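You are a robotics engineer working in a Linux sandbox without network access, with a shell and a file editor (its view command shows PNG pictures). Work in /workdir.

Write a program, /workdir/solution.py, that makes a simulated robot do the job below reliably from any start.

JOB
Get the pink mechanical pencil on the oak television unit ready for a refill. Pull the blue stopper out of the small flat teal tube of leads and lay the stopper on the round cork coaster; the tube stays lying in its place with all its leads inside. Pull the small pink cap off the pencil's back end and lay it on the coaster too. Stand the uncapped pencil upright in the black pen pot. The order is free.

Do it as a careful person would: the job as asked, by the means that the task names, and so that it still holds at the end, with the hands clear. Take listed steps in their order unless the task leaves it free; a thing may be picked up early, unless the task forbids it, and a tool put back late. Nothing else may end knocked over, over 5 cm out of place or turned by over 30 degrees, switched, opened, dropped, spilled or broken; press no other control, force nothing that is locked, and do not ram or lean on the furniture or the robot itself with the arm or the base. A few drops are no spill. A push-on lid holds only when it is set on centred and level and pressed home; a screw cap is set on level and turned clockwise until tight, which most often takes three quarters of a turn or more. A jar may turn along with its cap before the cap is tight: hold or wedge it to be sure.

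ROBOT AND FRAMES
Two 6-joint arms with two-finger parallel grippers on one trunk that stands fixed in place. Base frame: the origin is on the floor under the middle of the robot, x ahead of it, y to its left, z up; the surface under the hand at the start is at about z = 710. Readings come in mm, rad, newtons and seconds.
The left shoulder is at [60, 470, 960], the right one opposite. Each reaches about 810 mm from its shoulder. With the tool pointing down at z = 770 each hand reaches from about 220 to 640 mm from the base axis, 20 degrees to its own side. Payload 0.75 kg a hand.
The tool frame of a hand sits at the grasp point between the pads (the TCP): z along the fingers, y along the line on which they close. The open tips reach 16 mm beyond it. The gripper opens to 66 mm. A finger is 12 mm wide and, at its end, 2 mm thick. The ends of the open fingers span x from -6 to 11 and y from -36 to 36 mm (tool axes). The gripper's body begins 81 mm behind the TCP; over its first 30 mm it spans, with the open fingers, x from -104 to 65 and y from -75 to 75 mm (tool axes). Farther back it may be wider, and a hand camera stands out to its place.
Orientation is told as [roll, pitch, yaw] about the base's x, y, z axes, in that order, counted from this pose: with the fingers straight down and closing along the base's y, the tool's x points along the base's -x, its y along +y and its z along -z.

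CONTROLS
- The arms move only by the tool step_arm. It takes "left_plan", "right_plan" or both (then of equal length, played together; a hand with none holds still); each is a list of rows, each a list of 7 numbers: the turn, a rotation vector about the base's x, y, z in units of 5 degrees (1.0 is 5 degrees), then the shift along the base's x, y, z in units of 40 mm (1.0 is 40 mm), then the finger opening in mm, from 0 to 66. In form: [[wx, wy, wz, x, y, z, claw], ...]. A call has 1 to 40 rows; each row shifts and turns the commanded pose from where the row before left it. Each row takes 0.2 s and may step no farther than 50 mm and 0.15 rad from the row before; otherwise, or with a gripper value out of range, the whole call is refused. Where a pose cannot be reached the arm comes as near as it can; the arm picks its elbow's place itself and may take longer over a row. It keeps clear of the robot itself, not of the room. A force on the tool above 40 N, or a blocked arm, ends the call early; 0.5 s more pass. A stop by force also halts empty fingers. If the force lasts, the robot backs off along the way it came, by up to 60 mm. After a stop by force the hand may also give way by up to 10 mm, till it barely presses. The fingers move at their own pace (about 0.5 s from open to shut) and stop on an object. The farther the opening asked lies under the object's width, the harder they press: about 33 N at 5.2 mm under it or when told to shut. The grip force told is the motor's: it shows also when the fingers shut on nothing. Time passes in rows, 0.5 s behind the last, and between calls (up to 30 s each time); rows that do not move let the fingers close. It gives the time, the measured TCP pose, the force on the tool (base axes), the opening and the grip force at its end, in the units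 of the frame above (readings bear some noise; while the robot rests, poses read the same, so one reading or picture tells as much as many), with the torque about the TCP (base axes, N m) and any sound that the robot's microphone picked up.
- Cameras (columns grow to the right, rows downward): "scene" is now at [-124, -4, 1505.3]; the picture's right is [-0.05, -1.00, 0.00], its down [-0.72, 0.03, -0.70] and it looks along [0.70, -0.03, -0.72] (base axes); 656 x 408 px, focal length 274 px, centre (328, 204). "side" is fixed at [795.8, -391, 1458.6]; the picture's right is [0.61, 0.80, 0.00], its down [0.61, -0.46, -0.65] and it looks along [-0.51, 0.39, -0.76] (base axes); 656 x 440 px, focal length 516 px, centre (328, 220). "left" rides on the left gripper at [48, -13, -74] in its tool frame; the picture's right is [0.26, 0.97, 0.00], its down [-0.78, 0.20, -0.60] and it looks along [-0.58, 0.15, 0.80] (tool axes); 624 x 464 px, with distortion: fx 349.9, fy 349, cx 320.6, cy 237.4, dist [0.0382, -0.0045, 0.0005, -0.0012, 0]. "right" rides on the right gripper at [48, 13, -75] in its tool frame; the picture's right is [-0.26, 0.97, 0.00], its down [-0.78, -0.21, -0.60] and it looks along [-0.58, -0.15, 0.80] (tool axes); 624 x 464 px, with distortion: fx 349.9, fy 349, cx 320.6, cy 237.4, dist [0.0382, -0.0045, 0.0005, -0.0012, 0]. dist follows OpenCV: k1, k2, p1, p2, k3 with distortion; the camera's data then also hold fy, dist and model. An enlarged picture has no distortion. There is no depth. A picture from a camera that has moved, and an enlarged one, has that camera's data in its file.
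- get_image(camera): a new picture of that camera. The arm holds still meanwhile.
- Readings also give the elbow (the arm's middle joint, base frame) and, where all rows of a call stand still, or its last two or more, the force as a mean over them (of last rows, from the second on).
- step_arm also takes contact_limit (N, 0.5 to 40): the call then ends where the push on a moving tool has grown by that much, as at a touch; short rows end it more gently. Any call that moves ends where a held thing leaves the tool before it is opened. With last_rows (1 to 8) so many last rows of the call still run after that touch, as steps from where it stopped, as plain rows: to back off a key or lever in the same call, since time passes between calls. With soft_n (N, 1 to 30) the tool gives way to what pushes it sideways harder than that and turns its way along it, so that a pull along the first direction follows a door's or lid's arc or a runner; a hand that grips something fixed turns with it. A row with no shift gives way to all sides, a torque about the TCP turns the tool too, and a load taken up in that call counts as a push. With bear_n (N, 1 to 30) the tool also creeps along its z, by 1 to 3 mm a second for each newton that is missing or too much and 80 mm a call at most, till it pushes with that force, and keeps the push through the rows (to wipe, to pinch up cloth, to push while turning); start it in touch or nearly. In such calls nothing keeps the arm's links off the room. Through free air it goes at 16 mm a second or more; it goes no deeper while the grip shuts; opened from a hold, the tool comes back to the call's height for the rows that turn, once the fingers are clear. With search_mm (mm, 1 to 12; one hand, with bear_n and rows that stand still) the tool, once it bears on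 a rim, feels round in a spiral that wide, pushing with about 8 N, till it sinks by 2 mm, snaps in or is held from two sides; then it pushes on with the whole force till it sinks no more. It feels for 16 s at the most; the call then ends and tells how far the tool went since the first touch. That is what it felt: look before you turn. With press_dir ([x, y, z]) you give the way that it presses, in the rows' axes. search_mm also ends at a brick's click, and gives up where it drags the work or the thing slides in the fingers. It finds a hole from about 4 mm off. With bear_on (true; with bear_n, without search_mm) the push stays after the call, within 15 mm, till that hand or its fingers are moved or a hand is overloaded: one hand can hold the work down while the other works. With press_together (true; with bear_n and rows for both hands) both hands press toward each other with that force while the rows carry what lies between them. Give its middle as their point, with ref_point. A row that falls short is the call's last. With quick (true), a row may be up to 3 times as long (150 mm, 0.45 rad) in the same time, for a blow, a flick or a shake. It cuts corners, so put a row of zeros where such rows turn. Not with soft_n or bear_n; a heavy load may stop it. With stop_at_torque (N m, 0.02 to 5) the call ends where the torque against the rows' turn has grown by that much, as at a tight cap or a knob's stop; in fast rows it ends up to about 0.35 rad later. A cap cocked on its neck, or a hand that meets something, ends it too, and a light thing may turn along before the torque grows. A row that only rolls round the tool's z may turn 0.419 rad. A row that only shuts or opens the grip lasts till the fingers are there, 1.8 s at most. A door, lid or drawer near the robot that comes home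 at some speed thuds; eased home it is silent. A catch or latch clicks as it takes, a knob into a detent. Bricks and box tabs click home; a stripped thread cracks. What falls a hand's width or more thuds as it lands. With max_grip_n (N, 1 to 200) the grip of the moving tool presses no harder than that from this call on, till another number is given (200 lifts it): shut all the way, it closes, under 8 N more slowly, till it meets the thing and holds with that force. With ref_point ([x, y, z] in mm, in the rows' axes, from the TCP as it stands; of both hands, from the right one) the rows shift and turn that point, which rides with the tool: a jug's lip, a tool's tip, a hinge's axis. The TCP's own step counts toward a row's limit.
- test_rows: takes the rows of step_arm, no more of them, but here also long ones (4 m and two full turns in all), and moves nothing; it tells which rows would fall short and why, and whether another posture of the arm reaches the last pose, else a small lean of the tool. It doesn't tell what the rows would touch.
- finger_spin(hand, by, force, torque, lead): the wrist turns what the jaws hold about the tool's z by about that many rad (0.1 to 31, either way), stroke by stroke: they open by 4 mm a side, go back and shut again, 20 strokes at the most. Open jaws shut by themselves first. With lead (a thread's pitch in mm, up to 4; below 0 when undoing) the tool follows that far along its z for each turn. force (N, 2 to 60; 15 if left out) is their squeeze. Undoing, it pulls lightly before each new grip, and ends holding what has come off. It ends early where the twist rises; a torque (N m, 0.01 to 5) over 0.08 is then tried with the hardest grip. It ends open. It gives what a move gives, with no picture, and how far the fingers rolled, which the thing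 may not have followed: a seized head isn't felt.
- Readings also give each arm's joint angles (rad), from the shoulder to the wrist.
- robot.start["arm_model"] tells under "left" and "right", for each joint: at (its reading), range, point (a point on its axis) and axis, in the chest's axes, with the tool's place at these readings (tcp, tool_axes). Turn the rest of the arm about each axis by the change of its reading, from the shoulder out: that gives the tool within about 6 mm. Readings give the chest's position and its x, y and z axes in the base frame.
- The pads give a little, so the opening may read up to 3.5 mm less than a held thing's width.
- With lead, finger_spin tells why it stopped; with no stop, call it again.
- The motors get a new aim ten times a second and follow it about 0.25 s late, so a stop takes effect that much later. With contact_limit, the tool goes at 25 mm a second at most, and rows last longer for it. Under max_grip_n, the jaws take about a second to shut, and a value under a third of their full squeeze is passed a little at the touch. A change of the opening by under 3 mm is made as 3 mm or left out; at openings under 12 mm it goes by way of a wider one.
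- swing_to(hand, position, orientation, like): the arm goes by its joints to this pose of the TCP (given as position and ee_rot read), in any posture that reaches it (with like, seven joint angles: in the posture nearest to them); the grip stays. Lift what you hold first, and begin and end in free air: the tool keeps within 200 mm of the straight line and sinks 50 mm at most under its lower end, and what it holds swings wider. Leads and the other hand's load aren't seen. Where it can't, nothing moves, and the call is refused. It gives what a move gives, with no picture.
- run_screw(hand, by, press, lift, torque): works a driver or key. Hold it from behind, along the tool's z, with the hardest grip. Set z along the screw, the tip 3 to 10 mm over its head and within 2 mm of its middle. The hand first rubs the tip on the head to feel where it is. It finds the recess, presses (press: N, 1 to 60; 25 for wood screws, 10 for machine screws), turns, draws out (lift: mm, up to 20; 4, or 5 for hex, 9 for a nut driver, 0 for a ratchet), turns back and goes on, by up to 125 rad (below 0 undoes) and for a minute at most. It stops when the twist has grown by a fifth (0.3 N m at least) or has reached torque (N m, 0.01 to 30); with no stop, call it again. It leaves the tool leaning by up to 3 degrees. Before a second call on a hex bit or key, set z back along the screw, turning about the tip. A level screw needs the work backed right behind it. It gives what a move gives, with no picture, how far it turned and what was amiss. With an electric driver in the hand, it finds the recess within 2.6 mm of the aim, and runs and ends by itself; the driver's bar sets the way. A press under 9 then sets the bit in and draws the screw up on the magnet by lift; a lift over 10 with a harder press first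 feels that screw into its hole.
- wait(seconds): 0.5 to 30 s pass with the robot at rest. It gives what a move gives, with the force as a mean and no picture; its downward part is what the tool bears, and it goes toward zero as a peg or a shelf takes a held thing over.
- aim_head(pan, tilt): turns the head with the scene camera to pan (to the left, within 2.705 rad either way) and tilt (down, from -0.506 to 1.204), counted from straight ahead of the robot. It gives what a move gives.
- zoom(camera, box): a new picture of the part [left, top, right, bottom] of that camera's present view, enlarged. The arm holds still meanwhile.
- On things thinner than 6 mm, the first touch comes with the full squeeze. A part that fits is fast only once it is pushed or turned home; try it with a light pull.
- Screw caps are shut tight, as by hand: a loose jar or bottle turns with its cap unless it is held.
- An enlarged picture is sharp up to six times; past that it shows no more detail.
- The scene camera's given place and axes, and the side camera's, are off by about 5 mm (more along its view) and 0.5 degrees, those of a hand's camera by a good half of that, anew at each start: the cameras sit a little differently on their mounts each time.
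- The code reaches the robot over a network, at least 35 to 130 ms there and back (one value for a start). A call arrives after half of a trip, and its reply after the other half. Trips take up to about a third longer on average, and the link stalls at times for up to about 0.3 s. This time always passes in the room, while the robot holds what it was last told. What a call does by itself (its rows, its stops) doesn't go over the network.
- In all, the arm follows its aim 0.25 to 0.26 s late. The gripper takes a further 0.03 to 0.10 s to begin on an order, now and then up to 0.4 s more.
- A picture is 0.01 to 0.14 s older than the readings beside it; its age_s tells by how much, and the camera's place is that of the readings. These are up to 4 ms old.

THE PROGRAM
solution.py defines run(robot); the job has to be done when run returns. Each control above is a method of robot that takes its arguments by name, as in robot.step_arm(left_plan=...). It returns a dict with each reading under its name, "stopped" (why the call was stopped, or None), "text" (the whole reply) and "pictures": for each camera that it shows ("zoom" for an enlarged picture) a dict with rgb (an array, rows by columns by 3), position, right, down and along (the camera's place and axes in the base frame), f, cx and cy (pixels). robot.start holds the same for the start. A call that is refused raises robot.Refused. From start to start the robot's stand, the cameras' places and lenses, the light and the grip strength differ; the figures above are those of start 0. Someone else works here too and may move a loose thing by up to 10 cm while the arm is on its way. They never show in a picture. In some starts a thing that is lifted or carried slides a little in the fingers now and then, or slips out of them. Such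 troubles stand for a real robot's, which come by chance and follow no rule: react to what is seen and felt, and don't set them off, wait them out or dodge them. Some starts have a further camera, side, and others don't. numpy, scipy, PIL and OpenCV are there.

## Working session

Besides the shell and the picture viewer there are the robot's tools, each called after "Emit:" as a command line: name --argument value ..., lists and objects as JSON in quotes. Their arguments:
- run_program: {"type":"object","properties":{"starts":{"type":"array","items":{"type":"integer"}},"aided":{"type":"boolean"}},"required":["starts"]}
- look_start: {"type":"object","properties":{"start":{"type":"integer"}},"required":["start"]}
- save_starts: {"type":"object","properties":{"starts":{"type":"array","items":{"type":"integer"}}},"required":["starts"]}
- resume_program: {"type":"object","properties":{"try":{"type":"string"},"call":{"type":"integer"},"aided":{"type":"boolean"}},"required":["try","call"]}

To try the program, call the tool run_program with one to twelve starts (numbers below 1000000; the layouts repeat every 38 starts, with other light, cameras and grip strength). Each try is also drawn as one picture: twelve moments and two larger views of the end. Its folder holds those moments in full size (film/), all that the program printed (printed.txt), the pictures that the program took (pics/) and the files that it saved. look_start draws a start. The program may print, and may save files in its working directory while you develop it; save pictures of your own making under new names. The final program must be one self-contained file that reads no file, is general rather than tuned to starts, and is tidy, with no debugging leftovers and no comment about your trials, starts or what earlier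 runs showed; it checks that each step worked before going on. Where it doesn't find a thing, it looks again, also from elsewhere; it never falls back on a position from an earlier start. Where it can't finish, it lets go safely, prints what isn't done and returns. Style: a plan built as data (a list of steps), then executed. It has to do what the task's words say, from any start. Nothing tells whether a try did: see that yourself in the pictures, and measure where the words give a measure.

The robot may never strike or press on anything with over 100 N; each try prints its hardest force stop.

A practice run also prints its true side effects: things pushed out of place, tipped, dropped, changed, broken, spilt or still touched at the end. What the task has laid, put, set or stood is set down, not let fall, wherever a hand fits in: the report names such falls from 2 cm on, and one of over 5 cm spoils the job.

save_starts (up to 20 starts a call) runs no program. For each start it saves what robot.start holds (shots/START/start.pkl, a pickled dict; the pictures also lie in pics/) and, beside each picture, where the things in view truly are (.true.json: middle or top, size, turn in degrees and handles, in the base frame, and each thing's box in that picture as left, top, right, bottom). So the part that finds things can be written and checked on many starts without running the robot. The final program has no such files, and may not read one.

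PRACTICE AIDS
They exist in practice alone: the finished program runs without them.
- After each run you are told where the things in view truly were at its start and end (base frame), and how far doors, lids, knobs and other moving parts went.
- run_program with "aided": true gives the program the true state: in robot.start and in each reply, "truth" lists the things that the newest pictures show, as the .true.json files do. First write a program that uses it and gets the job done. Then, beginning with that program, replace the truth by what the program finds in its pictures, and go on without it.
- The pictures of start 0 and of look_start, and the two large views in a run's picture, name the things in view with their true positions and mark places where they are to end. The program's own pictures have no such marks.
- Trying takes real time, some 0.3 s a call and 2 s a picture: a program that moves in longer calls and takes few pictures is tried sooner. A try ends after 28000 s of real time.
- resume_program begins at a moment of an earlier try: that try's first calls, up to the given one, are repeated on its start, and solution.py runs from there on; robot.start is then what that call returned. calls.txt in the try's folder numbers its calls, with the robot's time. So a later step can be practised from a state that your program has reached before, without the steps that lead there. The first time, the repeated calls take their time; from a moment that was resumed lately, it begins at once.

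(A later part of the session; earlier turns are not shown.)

```bash
cd /workdir; cat src/c_vision.py
```

```text
# ---------------------------------------------------------------- seeing

MAP_X, MAP_Y = (260, 880), (-400, 400)      # the mapped part of the top, at 1 mm a cell


def blur(image, sigma):
    return cv2.GaussianBlur(image, (0, 0), sigma)


def ramp(value, low, high):
    return np.clip((value - low) / (high - low), 0, 1)


def shrunk(mask, size):
    return cv2.erode(mask.astype(np.uint8), np.ones((size, size), np.uint8)) > 0


def cells(xs, ys, z=TOP):
    return np.stack(np.broadcast_arrays(np.asarray(xs, float)[:, None], np.asarray(ys, float)[None], z), -1)


MAP_CELLS = cells(np.arange(*MAP_X), np.arange(*MAP_Y))


def woody(rgb):
    r, g, b = np.moveaxis(rgb.astype(np.float32), -1, 0)
    return (r > 1.08 * g) & (g > 1.3 * b) & (r > 45)


def red_gain(rgb):
    """The factor on red that brings oak, with or without glare on it, to a tint of zero."""
    r, g, b = rgb[woody(rgb)].astype(np.float32).T
    return float(np.median((1.76 * g - 0.76 * b) / r))


def colour_layers(rgb, gain):
    """For each colour, +1 where a pixel shows it, -1 where it doesn't, and 0 where the black robot hides it."""
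    r, g, b = np.moveaxis(blur(rgb.astype(np.float32), 0.7), -1, 0)
    oak = woody(rgb)
    r, level = r * gain, np.median(g[oak]) if oak.any() else 90.0
    r, g, b = r / level, g / level, b / level
    tint = (r - 1.76 * g + 0.76 * b) / (g + 0.12)
    pale = b / (g + 0.05)
    blue = ramp((b - np.maximum(r, g)) / (g + 0.3), 0.1, 0.3)
    warm = ramp(r - b, -0.05, 0.05) * ramp(r, 0.45, 0.6)
    red = ramp(tint, 0.6, 0.9) * warm
    pink = ramp(tint, 0.11, 0.2) * warm * ramp(pale, 0.6, 0.72) * (1 - red)
    teal = ramp(-tint, 0.1, 0.2) * ramp(g, 0.3, 0.42) * (1 - blue)
    plain = np.clip(1 - blue - red - pink - teal, 0, 1)
    white = plain * ramp(pale, 0.68, 0.8) * ramp(g, 0.85, 1.1)
    seen = np.maximum(ramp(r, 0.55, 0.75), 1 - plain)
    speckle = blur(np.abs(g - blur(g, 2.5)), 5) / blur(g, 5)
    cork = (ramp(blur(pale, 2), 0.44, 0.52) * ramp(blur(tint, 2), -0.02, 0.04) * ramp(speckle, 0.02, 0.035)
            * ramp(-blur(pale, 2), -0.85, -0.78) * seen)
    layers = {"blue": 2 * blue - seen, "red": 2 * red - seen, "pink": 2 * pink + red - seen,
              "teal": 2 * teal + 0.7 * white - seen, "white": 2 * white + 0.3 * teal - seen, "cork": 2 * cork - seen,
              "black": 1 - 2 * seen, "oak": plain * seen * (1 - white) * (1 - cork), "light": np.log(r + 0.1)}
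    return {name: layer.astype(np.float32) for name, layer in layers.items()}


def camera_pose(picture):
    pose = shift(*picture["position"])
    pose[:3, :3] = Rotation.from_matrix(np.column_stack([picture[k] for k in ("right", "down", "along")])).as_matrix()
    return pose


class View:
    """A picture, its colours and the pose of its camera."""

    def __init__(self, picture, gain):
        self.picture, self.pose, self.layers = picture, camera_pose(picture), colour_layers(picture["rgb"], gain)

    def project(self, points):
        """Columns and rows of points; those beside or behind the camera land far outside the picture."""
        p = self.picture
        x, y, z = np.moveaxis(apply(inverse(self.pose), points), -1, 0)
        x, y = (np.clip(v / np.maximum(z, 1.0), -2, 2) for v in (x, y))
        if p.get("dist") is not None:
            k1, k2, p1, p2, _ = p["dist"]
            rr = x * x + y * y
            stretch = 1 + k1 * rr + k2 * rr * rr
            x, y = (x * stretch + 2 * p1 * x * y + p2 * (rr + 2 * x * x),
                    y * stretch + 2 * p2 * x * y + p1 * (rr + 2 * y * y))
        return ((p["cx"] - 0.5 + p["f"] * x).astype(np.float32),
                (p["cy"] - 0.5 + p.get("fy", p["f"]) * y).astype(np.float32))

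    def sample(self, points, *names):
        """The layers at a grid of points, and last a mask of the points that the picture shows."""
        u, v = self.project(points)
        rows, columns = self.picture["rgb"].shape[:2]
        shown = (u > 1) & (u < columns - 2) & (v > 1) & (v < rows - 2)
        return [cv2.remap(self.layers[name], u, v, cv2.INTER_LINEAR) * shown for name in names] + [shown]

    def match(self, parts, poses):
        """For each pose, the colour evidence within the parts' outlines, as a share of their area.

        The evidence is summed along each outline by Green's theorem, from running sums of the picture's rows.
        """
        total, area = np.zeros(len(poses)), 1e-6
        usual = poses[len(poses) // 2]
        for colour, corners in parts:
            key = "sum of " + colour
            if key not in self.layers:
                layer = self.layers[colour].copy()
                layer[[0, -1]] = 0
                self.layers[key] = np.cumsum(layer, axis=1) - layer / 2
            flat = np.column_stack(self.project(apply(usual, corners)))
            ring = corners[cv2.convexHull(flat, returnPoints=False)[:, 0]]
            area += cv2.contourArea(cv2.convexHull(flat))
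            outline = np.vstack([np.linspace(a, b, int(norm(b - a) / 1.2) + 1, endpoint=False)
                                 for a, b in zip(ring, np.roll(ring, -1, axis=0))])
            u, v = self.project(outline @ poses[:, :3, :3].transpose(0, 2, 1) + poses[:, None, :3, 3])
            sums = cv2.remap(self.layers[key], u, v, cv2.INTER_LINEAR, borderMode=cv2.BORDER_REPLICATE)
            total += (sums * (np.roll(v, -1, axis=1) - np.roll(v, 1, axis=1))).sum(axis=1) / 2
        return total / area

    def fit(self, parts, place, spans):
        """The pose place(a, b, c) that matches best, with a, b and c searched within their spans; and its match."""
        grid = np.array(list(product(np.linspace(-1, 1, 7), repeat=3)))
        best, spans = np.zeros(3), np.array(spans, float)
        for _ in range(5):
            tried = best + grid * spans
            matches = self.match(parts, np.array([place(*values) for values in tried]))
            pick = np.argmax(matches - 1e-4 * norm(grid, axis=1))
            best, spans = tried[pick], spans * 0.42
        return place(*best), matches[pick]

    def locate(self, parts, guess, span=8.0, turn=12 * DEG):
        """Fits a lying thing near a guess."""
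        return self.fit(parts, lambda x, y, a: guess @ shift(x, y) @ about_z(a), (span, span, turn))

    def take_out(self, corners, *colours):
        """Rubs these colours out within the outline of some corners; gives how many square mm showed them."""
        outline = cv2.convexHull(np.column_stack(self.project(corners))).astype(np.int32)
        inside = cv2.fillConvexPoly(np.zeros(self.picture["rgb"].shape[:2], np.uint8), outline, 1) > 0
        pixels = sum((self.layers[colour][inside] > 0.3).sum() for colour in colours)
        for colour in colours:
            self.layers[colour][inside] = -1
            self.layers.pop("sum of " + colour, None)
        return pixels * (norm(corners.mean(axis=0) - self.pose[:3, 3]) / self.picture["f"]) ** 2

    def blobs(self, colour, z):
        """Patches of a colour on the top, the largest first, as poses that point along them."""
        layer, _ = self.sample(MAP_CELLS + (0, 0, z - TOP), colour)
        mask = (layer > 0.3).astype(np.uint8)
        count, labels = cv2.connectedComponents(cv2.morphologyEx(mask, cv2.MORPH_CLOSE, np.ones((5, 5), np.uint8)))
        sizes = np.bincount(labels[mask > 0], minlength=count)
        found = []
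        for label in np.argsort(-sizes)[:4]:
            if sizes[label] >= 20:
                points = MAP_CELLS[labels == label][:, :2]
                long_way = np.linalg.eigh(np.cov(points.T))[1][:, 1]
                found.append(lying(*points.mean(axis=0), np.arctan2(long_way[1], long_way[0])))
        return found

    def search(self, parts, turn=20 * DEG):
        """Fits of a lying thing, anywhere in the picture, as (pose, match)."""
        colour, corners = parts[0]
        x, _, z = corners.mean(axis=0)
        return [self.locate(parts, blob @ about_z(way) @ shift(-x), turn=turn)
                for blob in self.blobs(colour, TOP + z) for way in (0, np.pi)]


def grain(light, mask, sigma):
    """The brightness pattern of about this size, from the masked cells alone."""
    weight = mask.astype(np.float32)
    fine, coarse = (blur(light * weight, s) / (blur(weight, s) + 1e-4) for s in (sigma, 4 * sigma))
    return fine - coarse


class TableMap:
    """The top seen from above, put together from the head camera's views."""

    def __init__(self, views):
        self.views = views
        self.light, self.oak, self.cork, self.black, self.shown = self.merged(TOP, "light", "oak", "cork", "black")

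    def merged(self, z, *names):
        samples = [view.sample(MAP_CELLS + (0, 0, z - TOP), *names) for view in self.views]
        weights = [cv2.distanceTransform(sample[-1].astype(np.uint8), cv2.DIST_L2, 3) for sample in samples]
        total = sum(weights)
        return [sum(sample[i] * weight for sample, weight in zip(samples, weights)) / np.maximum(total, 1e-3)
                for i in range(len(names))] + [total > 0]

    @staticmethod
    def ringed(layer, inner, outer):
        """At each cell, the layer's mean over a ring around it."""
        radius = np.hypot(*np.mgrid[-outer:outer + 1, -outer:outer + 1])
        ring = ((radius >= inner) & (radius <= outer)).astype(np.float32)
        return cv2.filter2D(layer, -1, ring / ring.sum(), borderType=cv2.BORDER_CONSTANT)

    @staticmethod
    def peak(score):
        cell = np.unravel_index(np.argmax(score), score.shape)
        return lying(*MAP_CELLS[cell][:2]), score[cell]

    def find_coaster(self):
        cork, _ = self.merged(TOP + 5, "cork")
        return self.peak((self.ringed(cork, 0, 49) - self.ringed(cork, 53, 62)) / 2)

    def find_pot(self):
        """A black floor under a black rim that stands out from what lies on both sides of it."""
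        light, _ = self.merged(TOP + POT.height - 2, "light")
        rim = np.minimum(self.ringed(light, 30, 34), self.ringed(light, 43, 46)) - self.ringed(light, 37, 40)
        return self.peak(np.clip(self.ringed(self.black, 0, 38), 0, 1) * rim)

    def align(self, view, tip, sigmas):
        """Moves a hand's view until its grain matches the map's.

        Gives the fingertip pose that goes with it, the match, and the covariance of that pose.
        """
        mount = inverse(tip) @ view.pose
        eye = view.pose[:3, 3]
        near = norm(MAP_CELLS[::4, ::4] - eye, axis=2) < min(3.0 * (eye[2] - TOP), 420)
        rows, columns = np.nonzero(view.sample(MAP_CELLS[::4, ::4])[0] & near)
        if len(rows) < 150:
            return tip, 0.0, None
        window = np.s_[4 * rows.min():4 * rows.max(), 4 * columns.min():4 * columns.max()]
        near = norm(MAP_CELLS[window] - eye, axis=2) < min(3.0 * (eye[2] - TOP), 420)
        for sigma in sigmas:
            step = 2 if sigma > 2 else 1
            points, mapped, usable, bare = (a[window][::step, ::step] for a in (
                MAP_CELLS, self.light, self.shown & (self.black < 0), self.oak > 0.6))
            for _ in range(5):
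                light, oak, black, shown = view.sample(points, "light", "oak", "black")
                mask = shown & usable & near[::step, ::step] & (black < 0)
                mask = shrunk(mask if sigma > 3 else mask & bare & (oak > 0.6), 5)
                inner = shrunk(mask, 3)
                if inner.sum() * step ** 2 < 1500:
                    return tip, 0.0, None
                here, there = grain(light, mask, sigma / step), grain(mapped, mask, sigma / step)
                here *= there[inner].std() / here[inner].std()
                gx, gy = (slope[inner] for slope in np.gradient((here + there) / 2, step))
                ray = points[inner] - view.pose[:3, 3]
                slope = np.column_stack([gx, gy, -(gx * ray[:, 0] + gy * ray[:, 1]) / ray[:, 2]])
                jacobian = np.hstack([slope, np.cross(points[inner] - tip[:3, 3], slope)])
                error = (here - there)[inner]
                weight = 1 / (1 + (error / (2 * error.std())) ** 2)
                normal = jacobian.T @ (jacobian * weight[:, None])
                damping = np.diag([1, 1, 1, 1e4, 1e4, 1e4]) * np.trace(normal[:3, :3]) * (1e-3 if sigma > 3 else 1e-5)
                tip = nudged(tip, np.linalg.solve(normal + damping, jacobian.T @ (error * weight)))
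                view.pose = tip @ mount
        return tip, np.corrcoef(here[inner], there[inner])[0, 1], 150 * error.var() * inverse(normal + damping)


def fingertip_mount(views, mount, opening):
    """The camera's pose against the fingertips, corrected by where the fingers' corners show in these views."""
    xs, ys = np.arange(-12, 20, 0.1), np.arange(-9, 9, 0.1)
    corners, aims = [], []
    for side in (-1, 1):
        points = cells(xs, side * (opening / 2 + ys), 0.0)
        lights = []
        for view in views:
            view.pose = mount
            lights.append(np.exp(view.sample(points, "light")[0]))
        light = np.max(lights, axis=0)
        finger = light < (np.percentile(light, 5) + np.median(light[:, :20])) / 2
        _, labels, stats, _ = cv2.connectedComponentsWithStats(finger.astype(np.uint8))
        finger = labels == 1 + np.argmax(stats[1:, cv2.CC_STAT_AREA])
        top = np.nonzero(finger.sum(axis=1) > 8)[0].max()
        inner = np.median(np.argmax(finger[max(top - 70, 0):max(top - 20, 1)], axis=1))
        corners.append((xs[top], side * (opening / 2 + ys[int(inner)]), 0.0))
        aims.append((4.8, side * opening / 2, 0.0))
    corners, aims, eye = np.array(corners), np.array(aims), mount[:3, 3]
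    scale = opening / norm(corners[1] - corners[0])
    return shift(*(aims.mean(axis=0) - scale * (corners.mean(axis=0) - eye) - eye)) @ mount
```

```bash
cd /workdir; cat src/d_arm.py src/e_room.py
```

```text
# ---------------------------------------------------------------- the arms

FINGERTIPS = shift(3.3, 0, 16)      # midway between the fingers' ends, in the tool frame
WIDE, AJAR, SHUT = 66.0, 30.0, 0.0

# Joints: shoulder swing, upper arm from upright, elbow from straight, forearm roll, wrist bend, wrist roll.
LOWEST = np.array([-3.0, -1.5, 0.68, -2.6, 0.2, -2.85])
HIGHEST = np.array([3.0, 1.39, 2.8, 2.6, 2.1, 2.85])
STRAIGHTEST = 0.67      # with a straighter elbow, the joints' friction alone reads as a force that stops the arm
PLAY = np.array([2, 23, 7, 3, 4, 3]) / 1000     # how far friction holds each joint short of its aim

# Errors of the readings: the joints' zeros, then shift and turn of the base, then those of the hand.
FIRST_DOUBT = np.repeat([0.05, 0.05, 10, 0.006, 2.5, 0.006], 3)
BACKLASH = np.repeat([0.003, 0.012, 0, 0, 0, 0], 3)


@dataclass
class Load:
    thing: Thing
    held: np.ndarray        # the fingertips' pose against the thing
    origin: np.ndarray      # where it lay when it was taken


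class Arm:
    """One arm. It learns how far its joints sag under its aim, and how far its readings are off."""

    def __init__(self, robot, side, readings):
        self.robot, self.side, self.readings = robot, side, readings
        model = readings["arm_model"][side]
        shoulder, elbow, wrist, tool = np.array([*model["point"][1:6:2], model["tcp"]]) + readings["chest position"]
        self.shoulder, self.links = shoulder, (norm(elbow - shoulder), norm(wrist - elbow), norm(tool - wrist))
        self.aim, self.claw = self.read_tool(), WIDE
        self.sag, self.play, self.way = np.zeros(6), PLAY, np.zeros(6)
        self.errors, self.doubt, self.last_seen = np.zeros(18), np.diag(FIRST_DOUBT ** 2), self.joints
        self.mount = inverse(self.tips) @ camera_pose(readings["pictures"][side])
        self.gain, self.other, self.load = 1.0, None, None

    def read_tool(self):
        tool = shift(*self.readings[self.side + "_position"])
        tool[:3, :3] = Rotation.from_euler("xyz", self.readings[self.side + "_ee_rot"]).as_matrix() * (-1, 1, -1)
        return tool

    @property
    def joints(self):
        return self.joints_of(self.read_tool()[None])[0]

    @property
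    def tips(self):
        return self.tips_at(self.joints)

    @property
    def opening(self):
        return self.readings[self.side + "_opening"]

    def tool_at(self, q):
        upper, fore, hand = self.links
        return (shift(*self.shoulder) @ about_z(q[0]) @ about_y(q[1]) @ shift(z=upper) @ about_y(q[2]) @ shift(z=fore)
                @ about_z(q[3]) @ about_y(q[4]) @ about_z(q[5]) @ shift(z=hand))

    def joints_of(self, tools, straightest=0.0):
        upper, fore, hand = self.links
        wrist = tools[:, :3, 3] - hand * tools[:, :3, 2] - self.shoulder
        span, swing = norm(wrist, axis=1), np.arctan2(wrist[:, 1], wrist[:, 0])
        bend = np.arccos(np.clip((span ** 2 - upper ** 2 - fore ** 2) / (2 * upper * fore), -1, np.cos(straightest)))
        slope = np.arccos(wrist[:, 2] / span) - np.arctan2(fore * np.sin(bend), upper + fore * np.cos(bend))
        turn = Rotation.from_euler("ZY", np.column_stack([swing, slope + bend])).as_matrix().transpose(0, 2, 1)
        turn = turn @ tools[:, :3, :3]
        return np.column_stack([swing, slope, bend, np.arctan2(turn[:, 1, 2], turn[:, 0, 2]),
                                np.arccos(np.clip(turn[:, 2, 2], -1, 1)), np.arctan2(turn[:, 2, 1], -turn[:, 2, 0])])

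    def tips_at(self, q, change=0.0):
        """Where the fingertips truly are when the joints read q."""
        zeros, base, hand = np.split(self.errors + change, 3)
        return nudged(np.eye(4), base) @ self.tool_at(q + zeros) @ nudged(FINGERTIPS, hand)

    def joints_to(self, tips):
        """What the joints read when the fingertips truly are at these poses, or as near as they may reach."""
        zeros, base, hand = np.split(self.errors, 3)
        tools = inverse(nudged(np.eye(4), base)) @ np.reshape(tips, (-1, 4, 4)) @ inverse(nudged(FINGERTIPS, hand))
        return self.joints_of(tools, STRAIGHTEST + zeros[2]) - zeros

    def learn(self, seen, covariance):
        """A Kalman step on the readings' errors, from a sighting of the fingertips' pose."""
        q, before = self.joints, self.errors
        doubt = self.doubt + np.diag(BACKLASH ** 2) * min(0.1 + norm(q - self.last_seen), 1.0)
        noise = covariance + np.diag(np.repeat([0.3, 0.002], 3) ** 2)
        for _ in range(3):
            tips = self.tips_at(q)
            slope = np.column_stack([twist_between(tips, self.tips_at(q, 1e-4 * way)) for way in np.eye(18)]) / 1e-4
            gain = doubt @ slope.T @ inverse(slope @ doubt @ slope.T + noise)
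            self.errors = before + gain @ (twist_between(tips, seen) + slope @ (self.errors - before))
        self.doubt, self.last_seen = doubt - gain @ slope @ doubt, q

    def view(self):
        view = View(self.robot.get_image(camera=self.side)["pictures"][self.side], self.gain)
        view.pose = self.tips @ self.mount
        return view

    def route(self, start, end, pace):
        """Joint steps of about pace mm along the straight line, or joint by joint where the wrist can't follow that."""
        first, last = self.joints_to([start, end])
        twist = twist_between(start, end)
        count = int(max(norm(twist[:3]), 250 * norm(twist[3:]), 200 * np.abs(last - first).max()) / pace) + 1
        shares = np.linspace(0, 1, count + 1)[:, None]
        path = self.joints_to([nudged(start, step) for step in shares * twist])
        if np.abs(np.diff(path, axis=0)).max() > 0.3 or path[:, 4].min() < 0.15 or np.abs(path).max() > 2.95:
            path = first + shares * (last - first)
        return np.clip(path[1:], LOWEST - 0.08, HIGHEST + 0.02)

    def send(self, aims, claws=None):
        """Runs one row, or more where the step is long, for each of these joint aims."""
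        rows = []
        for q, claw in zip(aims, claws or [self.claw] * len(aims)):
            twist = twist_between(self.aim, self.tool_at(q))
            count = int(max(norm(twist[:3]) / 48, norm(twist[3:]) / 0.14)) + 1
            rows += [[*(twist[3:] / (5 * DEG) / count).tolist(), *(twist[:3] / 40 / count).tolist(), claw]] * count
            self.aim, self.claw = self.tool_at(q), claw
        for first in range(0, len(rows), 40):
            self.readings.update(self.robot.step_arm(**{self.side + "_plan": rows[first:first + 40]}))
            if self.readings["stopped"]:
                self.aim, self.other.aim = self.read_tool(), self.other.read_tool()
                raise Stopped(self.readings["stopped"])

    def follow(self, path, free=True):
        """Leads each joint by its play, then eases off so that it doesn't creep on.

        In free air, what a joint falls short is put down to its sag, or to its play if it has just turned back.
        """
        start, way, aims = self.joints, np.zeros(6), []
        for before, q in zip([start, *path], path):
            way = np.where(np.abs(q - before) > 0.001, np.sign(q - before), way)
            aims.append(q - self.sag + self.play * way)
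        self.send(aims + [aims[-1]] * 2 + [path[-1] - self.sag])
        if free:
            miss, move = self.joints - path[-1], np.abs(path[-1] - start)
            turned_back = (way * self.way < 0) & (move > 0.004) & (move.max() < 0.08)
            play = np.clip(self.play - 0.35 * miss * way * turned_back, 0.75 * PLAY, 1.5 * PLAY)
            self.sag, self.play = self.sag + miss + (play - self.play) * way, play
        self.way = np.where(way == 0, self.way, way)

    def glide(self, end, pace=10.0, steps=3):
        """Moves the fingertips to a pose, in stretches of so many steps; slower if friction stops the outstretched arm."""
        for slower in (1, 2, 4):
            path = self.route(self.tips, end, pace / slower)
            try:
                for stretch in np.array_split(path, -(-len(path) // steps)):
                    self.follow(stretch)
                return
            except Stopped as stop:
                if "force" not in str(stop) or self.joints[2] > 1.0 or slower == 4:
                    raise

    def settle(self, end, within, tries=4):
        """Moves to a pose and makes up for what it fell short."""
        for _ in range(tries):
            self.glide(end)
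            miss = twist_between(self.tips, end)
            if norm(miss[:3]) < within and norm(miss[3:]) < within * DEG:
                return

    def come_down(self, end):
        """Down to a pose at a surface. If the surface stops the hand a little early, that is no sag."""
        self.glide(shift(z=7) @ end)
        sag, play = self.sag, self.play
        self.settle(end, 1.4, 3)
        if self.tips[2, 3] > end[2, 3] + 0.7:
            self.sag, self.play = sag, play

    def set_claw(self, *claws):
        self.send([self.joints_of(self.aim[None])[0]] * len(claws), claws)

    def shut(self):
        """A thing that turns square between the fingers may be reported as lost; the opening tells whether it is."""
        try:
            self.set_claw(18.0, 14.0, 10.0, SHUT, SHUT)
        except Stopped:
            self.set_claw(SHUT, SHUT)

    @property
    def is_holding(self):
        return self.claw == SHUT and 2.5 < self.opening < 17

    def along_reach(self, poses):
        """The share of a pull along each pose's x that runs toward or away from the shoulder."""
        reach = poses[..., :2, 3] - self.shoulder[:2]
        return np.abs((reach * poses[..., :2, 0]).sum(axis=-1)) / norm(reach, axis=-1)
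# ---------------------------------------------------------------- choosing poses

DOWN = np.diag([1.0, -1.0, -1.0, 1.0])
LEANS = np.array([-50, -43, -35, -25, -12, 0, 12, 21, 28, 34]) * DEG
ALL_ROUND = np.arange(24) * 15 * DEG
MIDDLE = lying(400, 0)      # both hands reach this spot with ease

# The hand as balls (x, y, z, radius) in the fingertips' frame: fingers, rail, camera, bracket and wrist.
HAND = np.array([(0, side * y, z, radius) for side in (-1, 1)
                 for y, z, radius in ((14, -6, 6), (18, -22, 10), (22, -45, 16), (26, -75, 24))]
                + [(x, y, -115, 26) for x in (-17, 17) for y in (-57, -19, 19, 57)]
                + [(52, -15, -100, 16), (52, 15, -100, 16), (-86, 0, -115, 30), (-55, 0, -125, 26),
                   (0, 0, -165, 42), (0, 0, -216, 42)], float)

# What stands in the way is told as upright posts (x, y, top, radius).
PLATFORM = np.array([[-9780, 0, 840, 10000]], float)
TABLE = np.array([[0, 0, TOP, 10000]], float)


def posts_of(thing, pose):
    discs = np.array(thing.footprint, float)
    return np.column_stack([apply(pose, discs * (1, 1, 0) + (0, 0, thing.height)), discs[:, 2]])


def balls_of(thing, pose=np.eye(4)):
    discs = np.array(thing.footprint, float)
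    return np.column_stack([apply(pose, discs * (1, 1, 0) + (0, 0, thing.height / 2)), discs[:, 2]])


def placed(balls, poses):
    return balls[:, :3] @ poses[:, :3, :3].transpose(0, 2, 1) + poses[:, None, :3, 3]


def squeeze(room):
    """The cost of having only this share of the room that is wanted."""
    return np.where(room > 0.15, 8 * np.clip(1 - room, 0, 1) ** 2, np.inf)


def crowding(balls, poses, posts):
    """For each pose of the balls, the cost of their nearness to the posts. Tall posts are given more room."""
    centres, room = placed(balls, poses), np.ones(len(poses))
    for x, y, top, radius in posts:
        beside = np.maximum(np.hypot(centres[..., 0] - x, centres[..., 1] - y) - radius, 0)
        gap = np.hypot(beside, np.maximum(centres[..., 2] - top, 0)) - balls[:, 3]
        room = np.minimum(room, gap.min(axis=1) / min(top - TOP + 6, 28))
    return squeeze(room)


def strain(joints):
    """For each posture, the cost of its nearness to the joints' limits."""
    room = np.minimum(joints - LOWEST, HIGHEST - joints) / (0.2, 0.15, 0.32, 0.5, 0.35, 0.3)
    return np.where(room.min(axis=1) > 0, 3 * (np.clip(1 - room, 0, 1) ** 2).sum(axis=1), np.inf)


def grip_pose(along, facing, lean):
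    """The fingertips against a lying thing, just over the surface. The hand's camera faces a way and is raised by lean."""
    return shift(along, 0, 1.3 + 5 * abs(np.sin(lean))) @ about_z(facing) @ about_y(-lean) @ DOWN


def grips_at(alongs, sides=2, skew=0.0):
    return np.array([grip_pose(along, skew + 2 * np.pi * side / sides, lean)
                     for along in alongs for side in range(sides) for lean in LEANS])


def turning(joints, later):
    return 0.15 * ((later - joints) ** 2).sum(axis=-1)


def poor_sight(grips):
    """The cost of a low camera, which sees the top at a flat angle."""
    return ramp(-grips[:, 2, 0], -0.35, 0.8) ** 2


def spots_round(pose, reach, spacing, turns):
    """Lying poses on a grid round this one, at each of these turns from it."""
    steps = np.arange(-reach, reach + 1, spacing)
    return np.array([shift(x, y) @ pose @ about_z(turn) for x in steps for y in steps for turn in turns
                     if np.hypot(x, y) <= reach])


def offsets(spots, pose):
    """How far each spot is shifted and how far it is turned from a pose."""
    turned = wrap(np.arctan2(spots[:, 1, 0], spots[:, 0, 0]) - heading_of(pose))
    return norm(spots[:, :2, 3] - pose[:2, 3], axis=1), np.abs(turned)
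```

```bash
cd /workdir; sed -n 1,250p src/f_job.py
```

```text
# ---------------------------------------------------------------- the job

SURVEYED = ((400, 160), (400, -160), (640, 160), (640, -160))
LOOKOUTS = ((380, 110, 0), (470, 300, -20), (470, 130, -35))    # x, y and degrees for the left hand; mirrored for the right
LIFT = 12.0


class Job:
    def __init__(self, robot):
        self.robot = robot
        readings = dict(robot.start)
        self.arms = self.left, self.right = Arm(robot, "left", readings), Arm(robot, "right", readings)
        self.left.other, self.right.other = self.right, self.left
        self.scene = View(robot.start["pictures"]["scene"], 1.0)
        self.gain, self.map = None, None
        self.poses, self.capped = {}, {}
        self.tube_home = None       # where the tube belongs, as long as it may be out of its place
        self.potted = False

    # ------------------------------------------------------------ looking

    def zoom(self, x, y, z=TOP, width=135):
        """The head camera's enlarged picture round a point."""
        rows, columns = self.scene.picture["rgb"].shape[:2]
        height = width * rows // columns
        u, v = self.scene.project((x, y, z))
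        left, top = int(np.clip(u - width / 2, 0, columns - width)), int(np.clip(v - height / 2, 0, rows - height))
        return self.robot.zoom(camera="scene", box=[left, top, left + width, top + height])["pictures"]["zoom"]

    def map_top(self):
        pictures = [self.zoom(x, y) for x, y in SURVEYED]
        self.gain = red_gain(np.vstack([picture["rgb"] for picture in pictures]))
        self.map = TableMap([View(picture, self.gain) for picture in pictures])

    def survey(self):
        """Finds all things anew: with the head camera, and what that doesn't show with the hands' cameras."""
        self.map_top()
        before, self.poses, self.capped = self.poses, {}, {}
        self.find_things(self.map, before)
        for arm in self.arms:
            for lookout in LOOKOUTS:
                if len(self.poses) < len(THINGS):
                    view = self.look_from(arm, *lookout)
                    self.place_view(arm, view, arm.tips, (8, 5, 2.5, 1.5))
                    self.find_things(TableMap([view]), before)
            self.park(arm)
        if self.tube_home is not None and not self.capped.get(TUBE, True) and self.is_in_place(TUBE):
            self.tube_home = None

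    def find_things(self, top, before):
        """Adds the things that are still missing and that these views show."""
        for thing, find in ((COASTER, top.find_coaster), (POT, top.find_pot)):
            pose, score = find()
            if score > 0.3:
                self.poses.setdefault(thing, pose)
        if self.potted and POT in self.poses:
            self.find_potted(top.views)
        for body, cap in CAP_OF.items():
            if body not in self.poses:
                self.find_body(top.views, body, before.get(body))
            if body in self.poses and cap not in self.poses:
                self.find_loose_cap(top.views, body)

    def find_potted(self, views):
        """The pencil's colours show within the pot's outline, and it lies nowhere else."""
        pot = self.poses[POT]
        space = apply(pot @ about_y(-np.pi / 2), np.vstack([rod(0, POT.height, 84, 0), rod(POT.height, 135, 124, 0)]))
        shown = max(view.take_out(space, "pink", "red") for view in views)
        if shown > 60 and not any(match > 0.3 for view in views for _, match in view.search(PENCIL.parts)):
            self.poses[PENCIL], self.capped[PENCIL] = pot @ UPRIGHT, False

    def find_body(self, views, body, before):
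        """Finds a lying body, and whether its cap is on. A bare one points about the way it did before."""
        fits = [(match, view, pose) for view in views for pose, match in view.search(body.parts + seated(body))]
        match, view, pose = max(fits, key=lambda fit: fit[0], default=(0, None, None))
        if match > 0.2 and view.match(seated(body), pose[None])[0] > 0.3:
            self.poses[body], self.poses[CAP_OF[body]], self.capped[body] = pose, pose @ shift(body.seat), True
            return
        way = np.zeros(3) if before is None else before[:3, 0]
        fits = [(match + 0.1 * pose[:3, 0] @ way, pose)
                for view in views for pose, match in view.search(body.parts) if match > 0.2]
        if fits:
            self.poses[body], self.capped[body] = max(fits, key=lambda fit: fit[0])[1], False

    def find_loose_cap(self, views, body):
        cap = CAP_OF[body]
        axis = posts_of(body, self.poses[body])[:-1, :2]
        fits = [(match, view, pose) for view in views for pose, match in view.search(cap.parts, 90 * DEG)
                if match > 0.2 and norm(axis - pose[:2, 3], axis=1).min() > 9]
        if fits:
            _, view, self.poses[cap] = max(fits, key=lambda fit: fit[0])
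            raised, _ = view.locate(cap.parts, shift(z=COASTER.height) @ self.poses[cap])
            if COASTER in self.poses and distance(raised, self.poses[COASTER]) < 50:
                self.poses[cap] = raised

    def look_from(self, arm, x, y, degrees):
        side = np.sign(arm.shoulder[1])
        self.travel(arm, lying(x, side * y, np.pi + side * degrees * DEG, TOP + 170) @ DOWN)
        arm.set_claw(WIDE)
        return arm.view()

    def place_view(self, arm, view, guess, sigmas):
        """Finds the hand over the map from what its camera shows; tells whether that worked."""
        view.pose = guess @ arm.mount
        tips, match, covariance = self.map.align(view, guess, sigmas)
        if match > 0.55:
            arm.learn(tips, covariance)
        view.pose = arm.tips @ arm.mount
        return match > 0.55

    def calibrate(self, arm):
        """Finds the fingertips in the hand's camera, and the hand over the map."""
        for lookout in LOOKOUTS:
            picture = self.look_from(arm, *lookout).picture
            arm.gain = red_gain(picture["rgb"])
            views = [View(picture, arm.gain), View(self.robot.start["pictures"][arm.side], arm.gain)]
            arm.mount = fingertip_mount(views, arm.mount, WIDE)
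            for x, y, turn in sorted(product((0, -25, 25), (0, -25, 25), (0, -0.1, 0.1)), key=np.count_nonzero):
                if self.place_view(arm, views[0], nudged(arm.tips, (x, y, 0, 0, 0, turn)), (8, 5, 2.5, 1.5, 1)):
                    return
        raise Trouble(f"the {arm.side} hand can't find its place over the top")

    def get_ready(self):
        self.clear_hands()
        self.map_top()
        for arm in self.arms:
            self.calibrate(arm)
            self.park(arm)
        self.survey()

    def refit(self, view, thing, turn):
        parts = thing.parts + (seated(thing) if self.capped.get(thing) else ())
        pose, match = view.locate(parts, self.poses[thing], turn=turn)
        if match < 0.15:
            raise Trouble(f"the {thing.name} is not where it was")
        self.poses[thing] = pose

    def check_unmoved(self):
        """No bare wood may show where the pot and the coaster were."""
        things = [thing for thing in (POT, COASTER) if thing in self.poses]
        if things:
            view = View(self.zoom(*np.mean([self.poses[thing][:2, 3] for thing in things], axis=0)), self.gain)
            for thing in things:
                floor = apply(self.poses[thing], cells(range(-28, 29), range(-28, 29), 4.0))
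                if (view.sample(floor, "oak")[0] > 0.7).mean() > 0.15:
                    raise Trouble(f"the {thing.name} has been moved")

    # ------------------------------------------------------------ choosing

    def posts(self, *but):
        """All that stands in the way, but for these things and their caps."""
        but += tuple(CAP_OF[body] for body in but if self.capped.get(body))
        return np.vstack([PLATFORM] + [posts_of(thing, pose) for thing, pose in self.poses.items() if thing not in but])

    @staticmethod
    def cost(arm, tips, posts):
        """How awkward each of these fingertip poses is."""
        flat = tips.reshape(-1, 4, 4)
        cost = strain(arm.joints_to(flat))
        reached = np.isfinite(cost)
        cost[reached] += crowding(HAND, flat[reached], posts)
        return cost.reshape(tips.shape[:-2])

    def pulling_costs(self, body, spots):
        """For each spot of the body, the cost of the best pair of grips for pulling its cap, and those grips."""
        holds, pulls, posts = grips_at([body.hold_at]), grips_at([body.seat + 1]), self.posts(body)
        front = (placed(HAND, holds)[..., 0] + HAND[:, 3]).max(axis=1)
        back = (placed(HAND, pulls)[..., 0] - HAND[:, 3]).min(axis=1)
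        holding = self.cost(self.left, spots[:, None] @ holds, posts) + poor_sight(holds)
        pulling = self.cost(self.right, spots[:, None] @ pulls, posts) + poor_sight(pulls)
        costs = holding[:, :, None] + pulling[:, None, :] + squeeze((back - front[:, None]) / 35)
        costs = costs.reshape(len(spots), -1)
        hold, pull = np.divmod(costs.argmin(axis=1), len(pulls))
        return costs.min(axis=1), holds[hold], pulls[pull]

    def laying_costs(self, arm, thing, spots, held):
        """The cost of setting a thing down, for each spot and each way of holding it."""
        tips = spots[:, None] @ held
        costs = self.cost(arm, tips, self.posts(thing, COASTER))
        if thing is PENCIL and spots[0, 2, 0] > 0.5:
            costs += np.minimum(self.cost(arm, shift(z=POT.height + 20) @ tips, PLATFORM), 6)
        return costs

    def carrying(self, thing, spots, costs, alongs):
        """The best way to bring a thing to one of these spots: the arm, the grip, the held pose and the spot.

        A grip that is askew turns the thing square to the fingers as they shut.
        """
        pose, skews = self.poses[thing], np.array([0, -12, 12, -24, 24]) * DEG
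        held = grips_at(alongs, thing.sides)
        askew = np.array([grips_at(alongs, thing.sides, skew) for skew in skews])
        shortlist = np.argsort(costs)[:1500]
        spots, costs, least, best = spots[shortlist], costs[shortlist], np.inf, None
        for arm in self.arms:
            taking = self.cost(arm, pose @ askew, self.posts(thing, COASTER) if pose[2, 3] > TOP + 3 else self.posts(thing))
            taking += 6 * np.abs(skews)[:, None]
            grips = askew[taking.argmin(axis=0), np.arange(len(held))]
            total = taking.min(axis=0) + poor_sight(held) + self.laying_costs(arm, thing, spots, held) + costs[:, None]
            total += turning(arm.joints_to(pose @ grips), arm.joints_to(spots[:, None] @ held).reshape(*total.shape, 6))
            spot, way = np.unravel_index(np.argmin(total), total.shape)
            if total[spot, way] < least:
                least, best = total[spot, way], (arm, grips[way], held[way], spots[spot])
        if best is None:
            raise Trouble(f"no hand can bring the {thing.name} there")
        return best

    def working_spots(self, body):
        """Spots where both hands can get at a body, and their costs. The first is where it lies."""
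        pose = self.poses[body]
        spots = np.concatenate([pose[None], spots_round(pose, 60, 10, np.arange(-9, 10) * 10 * DEG),
                                spots_round(MIDDLE, 160, 32, ALL_ROUND)])
        drag = ramp(np.minimum(self.left.along_reach(spots), self.right.along_reach(spots)), 0.2, 0.7)
        if body is TUBE:
            shifted, turned = offsets(spots, pose if self.tube_home is None else self.tube_home)
            upset = shifted / 25 + 2 * ramp(shifted, 40, 50) + turned + 5 * drag
        else:
            shifted, turned = offsets(spots, pose)
            upset = shifted / 150 + turned / 2 + drag
        costs = self.pulling_costs(body, spots)[0] + crowding(balls_of(body), spots, self.posts(body)) + upset
        costs[0] -= 2.0
        return spots, costs

    def coaster_spots(self, cap):
        """Spots on the coaster, and dearer ones on the top from which a hand can bring the cap there."""
        coaster, held = self.poses[COASTER], grips_at(cap.carry_at, cap.sides)
        on = spots_round(shift(z=COASTER.height) @ coaster, 36, 9, ALL_ROUND)
        on_costs = (offsets(on, coaster)[0] / 24) ** 2 + crowding(balls_of(cap), on, self.posts(cap, COASTER))
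        off = spots_round(MIDDLE, 120, 20, ALL_ROUND)
        onward = [self.cost(arm, off[:, None] @ held, self.posts(cap)) + poor_sight(held)
                  + (self.laying_costs(arm, cap, on, held) + on_costs[:, None]).min(axis=0) for arm in self.arms]
        off_costs = np.minimum(np.min(onward, axis=(0, 2)), 20) + 3
        off_costs += crowding(balls_of(cap) + (0, 0, 0, 12), off, self.posts(cap))
        return np.concatenate([on, off]), np.concatenate([on_costs, off_costs])

    # ------------------------------------------------------------ moving

    def travel(self, arm, end):
        """Up, across at the least height that is clear, and down. An empty hand stays above the pot's height."""
        start, load = arm.tips, arm.load
        if norm(twist_between(start, end) * np.repeat([1, 200], 3)) < 30 and not load:
            return
        balls = np.vstack([HAND, balls_of(load.thing, inverse(load.held))]) if load else HAND
        tops = placed(HAND, arm.other.tips[None])[0] + HAND[:, 3:] * (0, 0, 1)
        posts = np.vstack([self.posts(load and load.thing), TABLE, np.column_stack([tops, HAND[:, 3]])])
        options = []
        for extra in range(0, 221, 20):
            height = (end[2, 3] if load else TOP + 130) + extra
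            above = [shift(z=max(height - pose[2, 3], 0)) @ pose for pose in (start, end)]
            path = np.array([arm.tips_at(q) for q in arm.route(*above, 15)])
            options.append((min(crowding(balls, path, posts).max(), 20) + extra / 50, extra, above))
```

```bash
cd /workdir; sed -n 250,470p src/f_job.py; cat dev/tail.py
```

```text
            options.append((min(crowding(balls, path, posts).max(), 20) + extra / 50, extra, above))
        *_, above = min(options)
        for pose in (*above, end):
            if norm(twist_between(arm.tips, pose) * np.repeat([1, 200], 3)) > 6:
                arm.glide(pose, *((10.0, 3) if load else (28.0, 12)))

    def park(self, arm):
        self.travel(arm, lying(300, 380 * np.sign(arm.shoulder[1]), np.pi, TOP + 225) @ DOWN)

    def take(self, arm, thing, grip, held):
        """Brings the open fingers down round the thing, by sight, and shuts them on it."""
        self.travel(arm, shift(z=110) @ self.poses[thing] @ grip)
        self.check_unmoved()
        arm.set_claw(WIDE)
        for height, turn in ((60, 12 * DEG), (25, 0.0)):
            arm.settle(shift(z=height) @ self.poses[thing] @ grip, 4.0)
            view = arm.view()
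            self.place_view(arm, view, arm.tips, (5, 2.5, 1.5, 1))
            self.refit(view, thing, turn)
        arm.set_claw(AJAR)
        on_cap = thing not in CAP_OF or grip[0, 3] > thing.seat - 5
        for attempt in range(4):
            if attempt:
                arm.settle(shift(z=14) @ self.poses[thing] @ grip, 4.0)
            arm.come_down(self.poses[thing] @ grip)
            self.refit(arm.view(), thing, 0.0)
            miss = twist_between(grip, inverse(self.poses[thing]) @ arm.tips)
            if np.all(np.abs(miss) < (1.8 if on_cap else 5.0, 3.0, 2.8, 0.05, 0.07, 0.05)):
                break
        else:
            raise Trouble(f"the fingers can't be lined up on the {thing.name}")
        if thing is TUBE and self.tube_home is None:
            self.tube_home = self.poses[TUBE]
        arm.load = Load(thing, shift(miss[0], 0, miss[2]) @ held, self.poses[thing])
        arm.shut()
        self.check_held(arm)

    @staticmethod
    def check_held(arm):
        if not arm.is_holding:
            raise Trouble(f"the {arm.load.thing.name} is not in the {arm.side} hand")

    @staticmethod
    def release(arm):
        """Opens gently and lifts the fingers clear."""
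        arm.load = None
        arm.set_claw(*(min(arm.opening + more, WIDE) for more in (0, 3.5, 7, 12, 17)))
        arm.glide(shift(z=25) @ arm.tips, 6.0, 5)

    def bring_over(self, arm, spot):
        self.travel(arm, shift(z=LIFT) @ spot @ arm.load.held)
        self.check_held(arm)

    def set_down(self, arm, spot):
        arm.come_down(spot @ arm.load.held)
        self.poses[arm.load.thing] = spot
        self.release(arm)

    def bring_to(self, arm, spot):
        self.bring_over(arm, spot)
        self.check_unmoved()
        self.set_down(arm, spot)

    def carry(self, thing, spots, costs):
        arm, grip, held, spot = self.carrying(thing, spots, costs, thing.carry_at)
        self.take(arm, thing, grip, held)
        self.bring_to(arm, spot)

    def let_go(self, arm):
        """What is still held in the air goes back to where it was taken."""
        if arm.is_holding and not arm.other.is_holding and arm.tips[2, 3] > (arm.load.origin @ arm.load.held)[2, 3] + 6:
            self.bring_over(arm, arm.load.origin)
            self.set_down(arm, arm.load.origin)

    def clear_hands(self):
        for arm in (self.right, self.left):
            for action in (self.let_go, self.release, self.park) if arm.load else (self.park,):
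                try:
                    if arm.load or action == self.park:
                        action(arm)
                except Trouble as trouble:
                    print(f"Clearing the {arm.side} hand: {trouble}")

    def pull_apart(self, body):
        """The arm whose reach lies more across the pull does it, if it can by its shoulder's swing alone.

        The other joints have so much friction that it would add up with the pull to a stop by force.
        """
        pose = self.poses[body]
        arm = min(self.arms, key=lambda arm: arm.along_reach(pose) / np.sin(arm.joints[2] / 2))
        way = pose[:3, 0] * (1 if arm is self.right else -1)
        start, aim, apart = arm.tips, arm.joints_of(arm.aim[None])[0], distance(self.left.tips, self.right.tips)
        swing = np.sign(np.cross(start[:3, 3] - arm.shoulder, way)[2]) / norm((start[:3, 3] - arm.shoulder)[:2])
        for length in range(4, 100, 4):
            if arm.along_reach(pose) < 0.45:
                arm.send([aim + (swing * length, 0, 0, 0, 0, 0)])
            else:
                arm.follow(arm.joints_to(shift(*length * way) @ start), free=False)
            if distance(self.left.tips, self.right.tips) > apart + 16:
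                return
        arm.send(np.linspace(arm.joints_of(arm.aim[None])[0], aim, 10))
        raise Trouble(f"the {CAP_OF[body].name} won't come off")

    # ------------------------------------------------------------ the steps

    def uncap(self, body):
        """The left hand holds the body on the top and the right one its cap; pulled off, the cap is set down.

        A body that they can't both get at is only moved to where they can.
        """
        cap, left, right = CAP_OF[body], self.left, self.right
        spots, costs = self.working_spots(body)
        if costs[0] > costs.min() or np.isinf(costs[0]):
            return self.carry(body, spots[1:], costs[1:])
        _, (hold,), (pull,) = self.pulling_costs(body, spots[:1])
        self.take(left, body, hold, hold)
        self.take(right, body, pull, pull)
        self.pull_apart(body)
        held = shift(-body.seat) @ right.load.held
        right.load = Load(cap, held, on_top(right.tips @ inverse(held)))
        self.poses[body], self.capped[body] = on_top(left.tips @ inverse(left.load.held)), False
        self.check_held(right)
        self.release(left)
        self.park(left)
        spots, costs = self.coaster_spots(cap)
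        costs += self.laying_costs(right, cap, spots, held[None])[:, 0]
        costs += turning(right.joints, right.joints_to(spots @ held)) + offsets(spots, right.tips)[0] / 200
        self.bring_to(right, spots[np.argmin(costs)] if np.isfinite(costs.min()) else right.load.origin)

    def is_uncapped(self, body):
        return not self.capped[body]

    def lay_on_coaster(self, cap):
        self.carry(cap, *self.coaster_spots(cap))

    def is_on_coaster(self, cap):
        return distance(self.poses[cap], self.poses[COASTER]) < 41

    def put_back(self, tube):
        spots = spots_round(self.tube_home, 12, 4, np.arange(-4, 5) * 5 * DEG)
        shifted, turned = offsets(spots, self.tube_home)
        self.carry(tube, spots, shifted / 2 + turned / (3 * DEG))

    def is_in_place(self, tube):
        if self.tube_home is None:
            return True
        (shifted,), (turned,) = offsets(self.poses[tube][None], self.tube_home)
        return shifted < 8 and turned < 10 * DEG

    def stand_in_pot(self, pencil):
        spots = np.array([self.poses[POT] @ about_z(turn) @ UPRIGHT for turn in ALL_ROUND])
        arm, grip, held, spot = self.carrying(pencil, spots, np.zeros(len(spots)), (36, 42))
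        self.take(arm, pencil, grip, held)
        self.travel(arm, shift(z=POT.height + 20) @ spot @ arm.load.held)
        self.check_held(arm)
        self.check_unmoved()
        self.potted = True
        self.set_down(arm, spot)

    def is_in_pot(self, pencil):
        return self.poses[pencil][2, 0] > 0.5


# ---------------------------------------------------------------- the plan

@dataclass(frozen=True)
class Step:
    words: str
    things: tuple               # what has to be in sight; the step works on the first
    do: object
    is_done: object
    uncapped: Thing = None      # the body whose cap has to be off first

    def in_sight(self, job):
        return all(thing in job.poses for thing in self.things)

    def holds(self, job):
        return self.in_sight(job) and self.is_done(job, self.things[0])

    def is_due(self, job):
        ready = self.uncapped is None or not job.capped.get(self.uncapped, True)
        return ready and self.in_sight(job) and not self.holds(job)


PLAN = [
    Step("pull the stopper out of the tube", (TUBE, COASTER), Job.uncap, Job.is_uncapped),
    Step("lay the stopper on the coaster", (STOPPER, COASTER), Job.lay_on_coaster, Job.is_on_coaster, TUBE),
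    Step("leave the tube lying in its place", (TUBE,), Job.put_back, Job.is_in_place),
    Step("pull the cap off the pencil", (PENCIL, COASTER), Job.uncap, Job.is_uncapped),
    Step("lay the cap on the coaster", (CAP, COASTER), Job.lay_on_coaster, Job.is_on_coaster, PENCIL),
    Step("stand the pencil in the pot", (PENCIL, POT), Job.stand_in_pot, Job.is_in_pot, PENCIL),
]
TRIES = 6


def execute(plan, job):
    """Always works on the first step that the latest look shows to be due."""
    tries = Counter()
    while due := [step for step in plan if tries[step] < TRIES and step.is_due(job)]:
        step = due[0]
        tries[step] += 1
        try:
            step.do(job, step.things[0])
        except Trouble as trouble:
            print(f"Trying to {step.words}: {trouble}")
        job.clear_hands()
        job.survey()


def run(robot):
    job = Job(robot)
    try:
        job.get_ready()
        execute(PLAN, job)
    except (Trouble, robot.Refused) as trouble:
        print(f"Giving up: {trouble}")
        job.clear_hands()
    undone = [step.words for step in PLAN if not step.holds(job)]
    print("Not done, or not seen to be done: " + "; ".join(undone) if undone else "Done.")


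# ======== development tracer
import pickle, traceback, time
np.set_printoptions(linewidth=220, suppress=True, precision=1)
_T = dict(f=None, robot=None, n=0, truth={}, views=[], job=None)
def note(*a):
    if _T['f'] is None: _T['f'] = open('trace.txt', 'w')
    print('#%d' % _T['n'], *a, file=_T['f'], flush=True)
def _xyh(p): return '(%.1f,%.1f,%.1f,%.1f°)' % (*p[:3, 3], heading_of(p) / DEG)
def _tw(t): return '%s %s°' % (t[:3], t[3:] / DEG)
class _R:
    def __init__(s, r): s.r = r; s.start = r.start; s.Refused = r.Refused
    def __getattr__(s, k):
        f = getattr(s.r, k)
        def g(**kw):
            _T['n'] += 1
            r = f(**kw)
            for t in r.get('truth') or []: _T['truth'][t['name']] = (_T['n'], t)
            _T['last'] = r
            if r.get('stopped'): note('STOPPED', r['stopped'])
            for l in r['text'].split('\n'):
                if k == 'step_arm' and not l.startswith(('clock', 'left_', 'right_', 'chest', 'head pan', 'stops so far', 'left joints', 'right joints', 'truth')): note('TEXT', l[:250])
            return r
        return g
def _wrap(cls, name, before=None, after=None):
    f = getattr(cls, name)
    def g(self, *a, **k):
        c = before(self, *a, **k) if before else None
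        r = f(self, *a, **k)
        if after: after(self, r, c, *a, **k)
        return r
    setattr(cls, name, g)
def _follow(self, r, c, path, free=True):
    rd = self.readings
    note('  ', self.side[0], 'n%d' % len(path), 'F' if free else 'c', _xyh(self.tips), 'miss', _tw(twist_between(self.tips_at(path[-1]), self.tips)), 'sag', (self.sag * 1e3).round().astype(int), 'w%.0f' % (self.play[1] * 1e3), 'F', np.round(rd[self.side + '_contact_force']).astype(int), 'o', self.opening,
         *(('other', _xyh(o.tips), np.round(rd[o.side + '_contact_force']).astype(int), o.opening) for o in _T['job'].arms if o is not self and o.claw == SHUT), 't%.0f' % rd['clock'])
_wrap(Arm, 'follow', after=_follow)
_wrap(Arm, 'set_claw', after=lambda s, r, c, *a: note('claw', s.side[0], np.round(a, 1), '->', s.opening, s.readings[s.side + '_grasp_force'], _xyh(s.tips)))
_wrap(Arm, 'learn', before=lambda s, seen, cov: note('learn', s.side[0], _tw(twist_between(s.tips, seen)), 'sd', np.sqrt(np.diag(cov))[:3]))
_wrap(TableMap, 'align', after=lambda s, r, c, *a: note('align cc %.2f' % r[1]))
def _keep(kind, view, **k):
    _T['views'].append(dict(kind=kind, n=_T['n'], picture=view.picture, pose=view.pose.copy(), truth=dict(_T['truth']), **k))
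def _loc(view, r, c, parts, guess, *a, **k):
    if _T.get('refit'): note('locate %.2f' % r[1], _xyh(r[0]), 'moved', _xyh(inverse(guess) @ r[0])); _keep('hand', view, guess=guess, found=r, parts=parts)
_wrap(View, 'locate', after=_loc)
_wrap(Job, 'refit', before=lambda *a: _T.update(refit=1), after=lambda *a: _T.update(refit=0))
_wrap(Arm, 'send', after=lambda s, r, c, aims, claws=None: _T['views'].append(dict(kind='send', n=_T['n'], side=s.side, aims=np.array(aims), q=s.joints, q0=c, claws=claws)), before=lambda s, *a: s.joints)
_wrap(Job, 'take', before=lambda s, arm, thing, g, h: note('TAKE', arm.side, thing.name, _xyh(s.poses[thing]), 'x%.0f f%.0f l%.0f' % (g[0, 3], heading_of(g) / DEG, np.arcsin(g[2, 0]) / DEG), np.round(arm.joints_to(s.poses[thing] @ g)[0] * 100)))
_wrap(Job, 'set_down', before=lambda s, arm, spot: note('SET', arm.side, arm.load.thing.name, _xyh(spot), np.round(arm.joints_to(spot @ arm.load.held)[0] * 100)))
_wrap(Job, 'pull_apart', before=lambda s, b: (note('PULL', b.name, '%.2f %.2f' % tuple(a.along_reach(s.poses[b]) for a in s.arms)), _T.update(pull=1)), after=lambda *a: _T.update(pull=0))
_wrap(Arm, 'send', after=lambda s, *a: _T.get('pull') and s.claw == SHUT and note('   pull', *('%s %s o%.1f' % (_xyh(a.tips), np.round(s.readings[a.side + '_contact_force']).astype(int), a.opening) for a in _T['job'].arms), 'd%.1f' % distance(s.tips, s.other.tips)))
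_wrap(Job, 'look_from', before=lambda s, arm, *a: note('LOOK', arm.side, a))
_wrap(Job, 'calibrate', after=lambda s, r, c, arm: note('CAL', arm.side, arm.errors[:6] * 1e3, arm.errors[6:9], arm.mount[:3, 3]))
def _survey(s, r, c):
    note('SURVEY', *('%s%s' % (t.name, _xyh(p)) for t, p in s.poses.items()), [b.name for b in s.capped if s.capped[b]])
    if _T['truth']: note('TRUTH', *('%s(%.0f,%.0f,%.0f y%.0f t%.0f)' % (k.replace('mechanical ', '').replace('fine pencil ', ''), *t['centre'], t.get('yaw', 0), t.get('tilt', 0)) for k, (n, t) in _T['truth'].items() if n > _T['n'] - 4 and 'button' not in k))
    for v in s.map.views: _keep('scene', v, poses={t.name: p for t, p in s.poses.items()})
_wrap(Job, 'survey', after=_survey, before=lambda s: _T.update(refit=0))
_wrap(Job, '__init__', after=lambda s, r, c, robot: _T.update(job=s))
_run, _print = run, print
def run(robot):
    t = time.time()
    try: _run(_R(robot))
    except Exception: print(traceback.format_exc()[-1500:])
    finally:
        for a in _T['job'].arms: note('END', a.side, a.errors[:6] * 1e3, a.errors[6:9])
        note('real %.0f s, cpu %.0f' % (time.time() - t, time.process_time()))
        pickle.dump(_T['views'], open('views.pkl', 'wb'))
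_ti = Trouble.__init__
def _tinit(s, *a): _ti(s, *a); _T.update(pull=0); note('TROUBLE', *a)
Trouble.__init__ = _tinit
```

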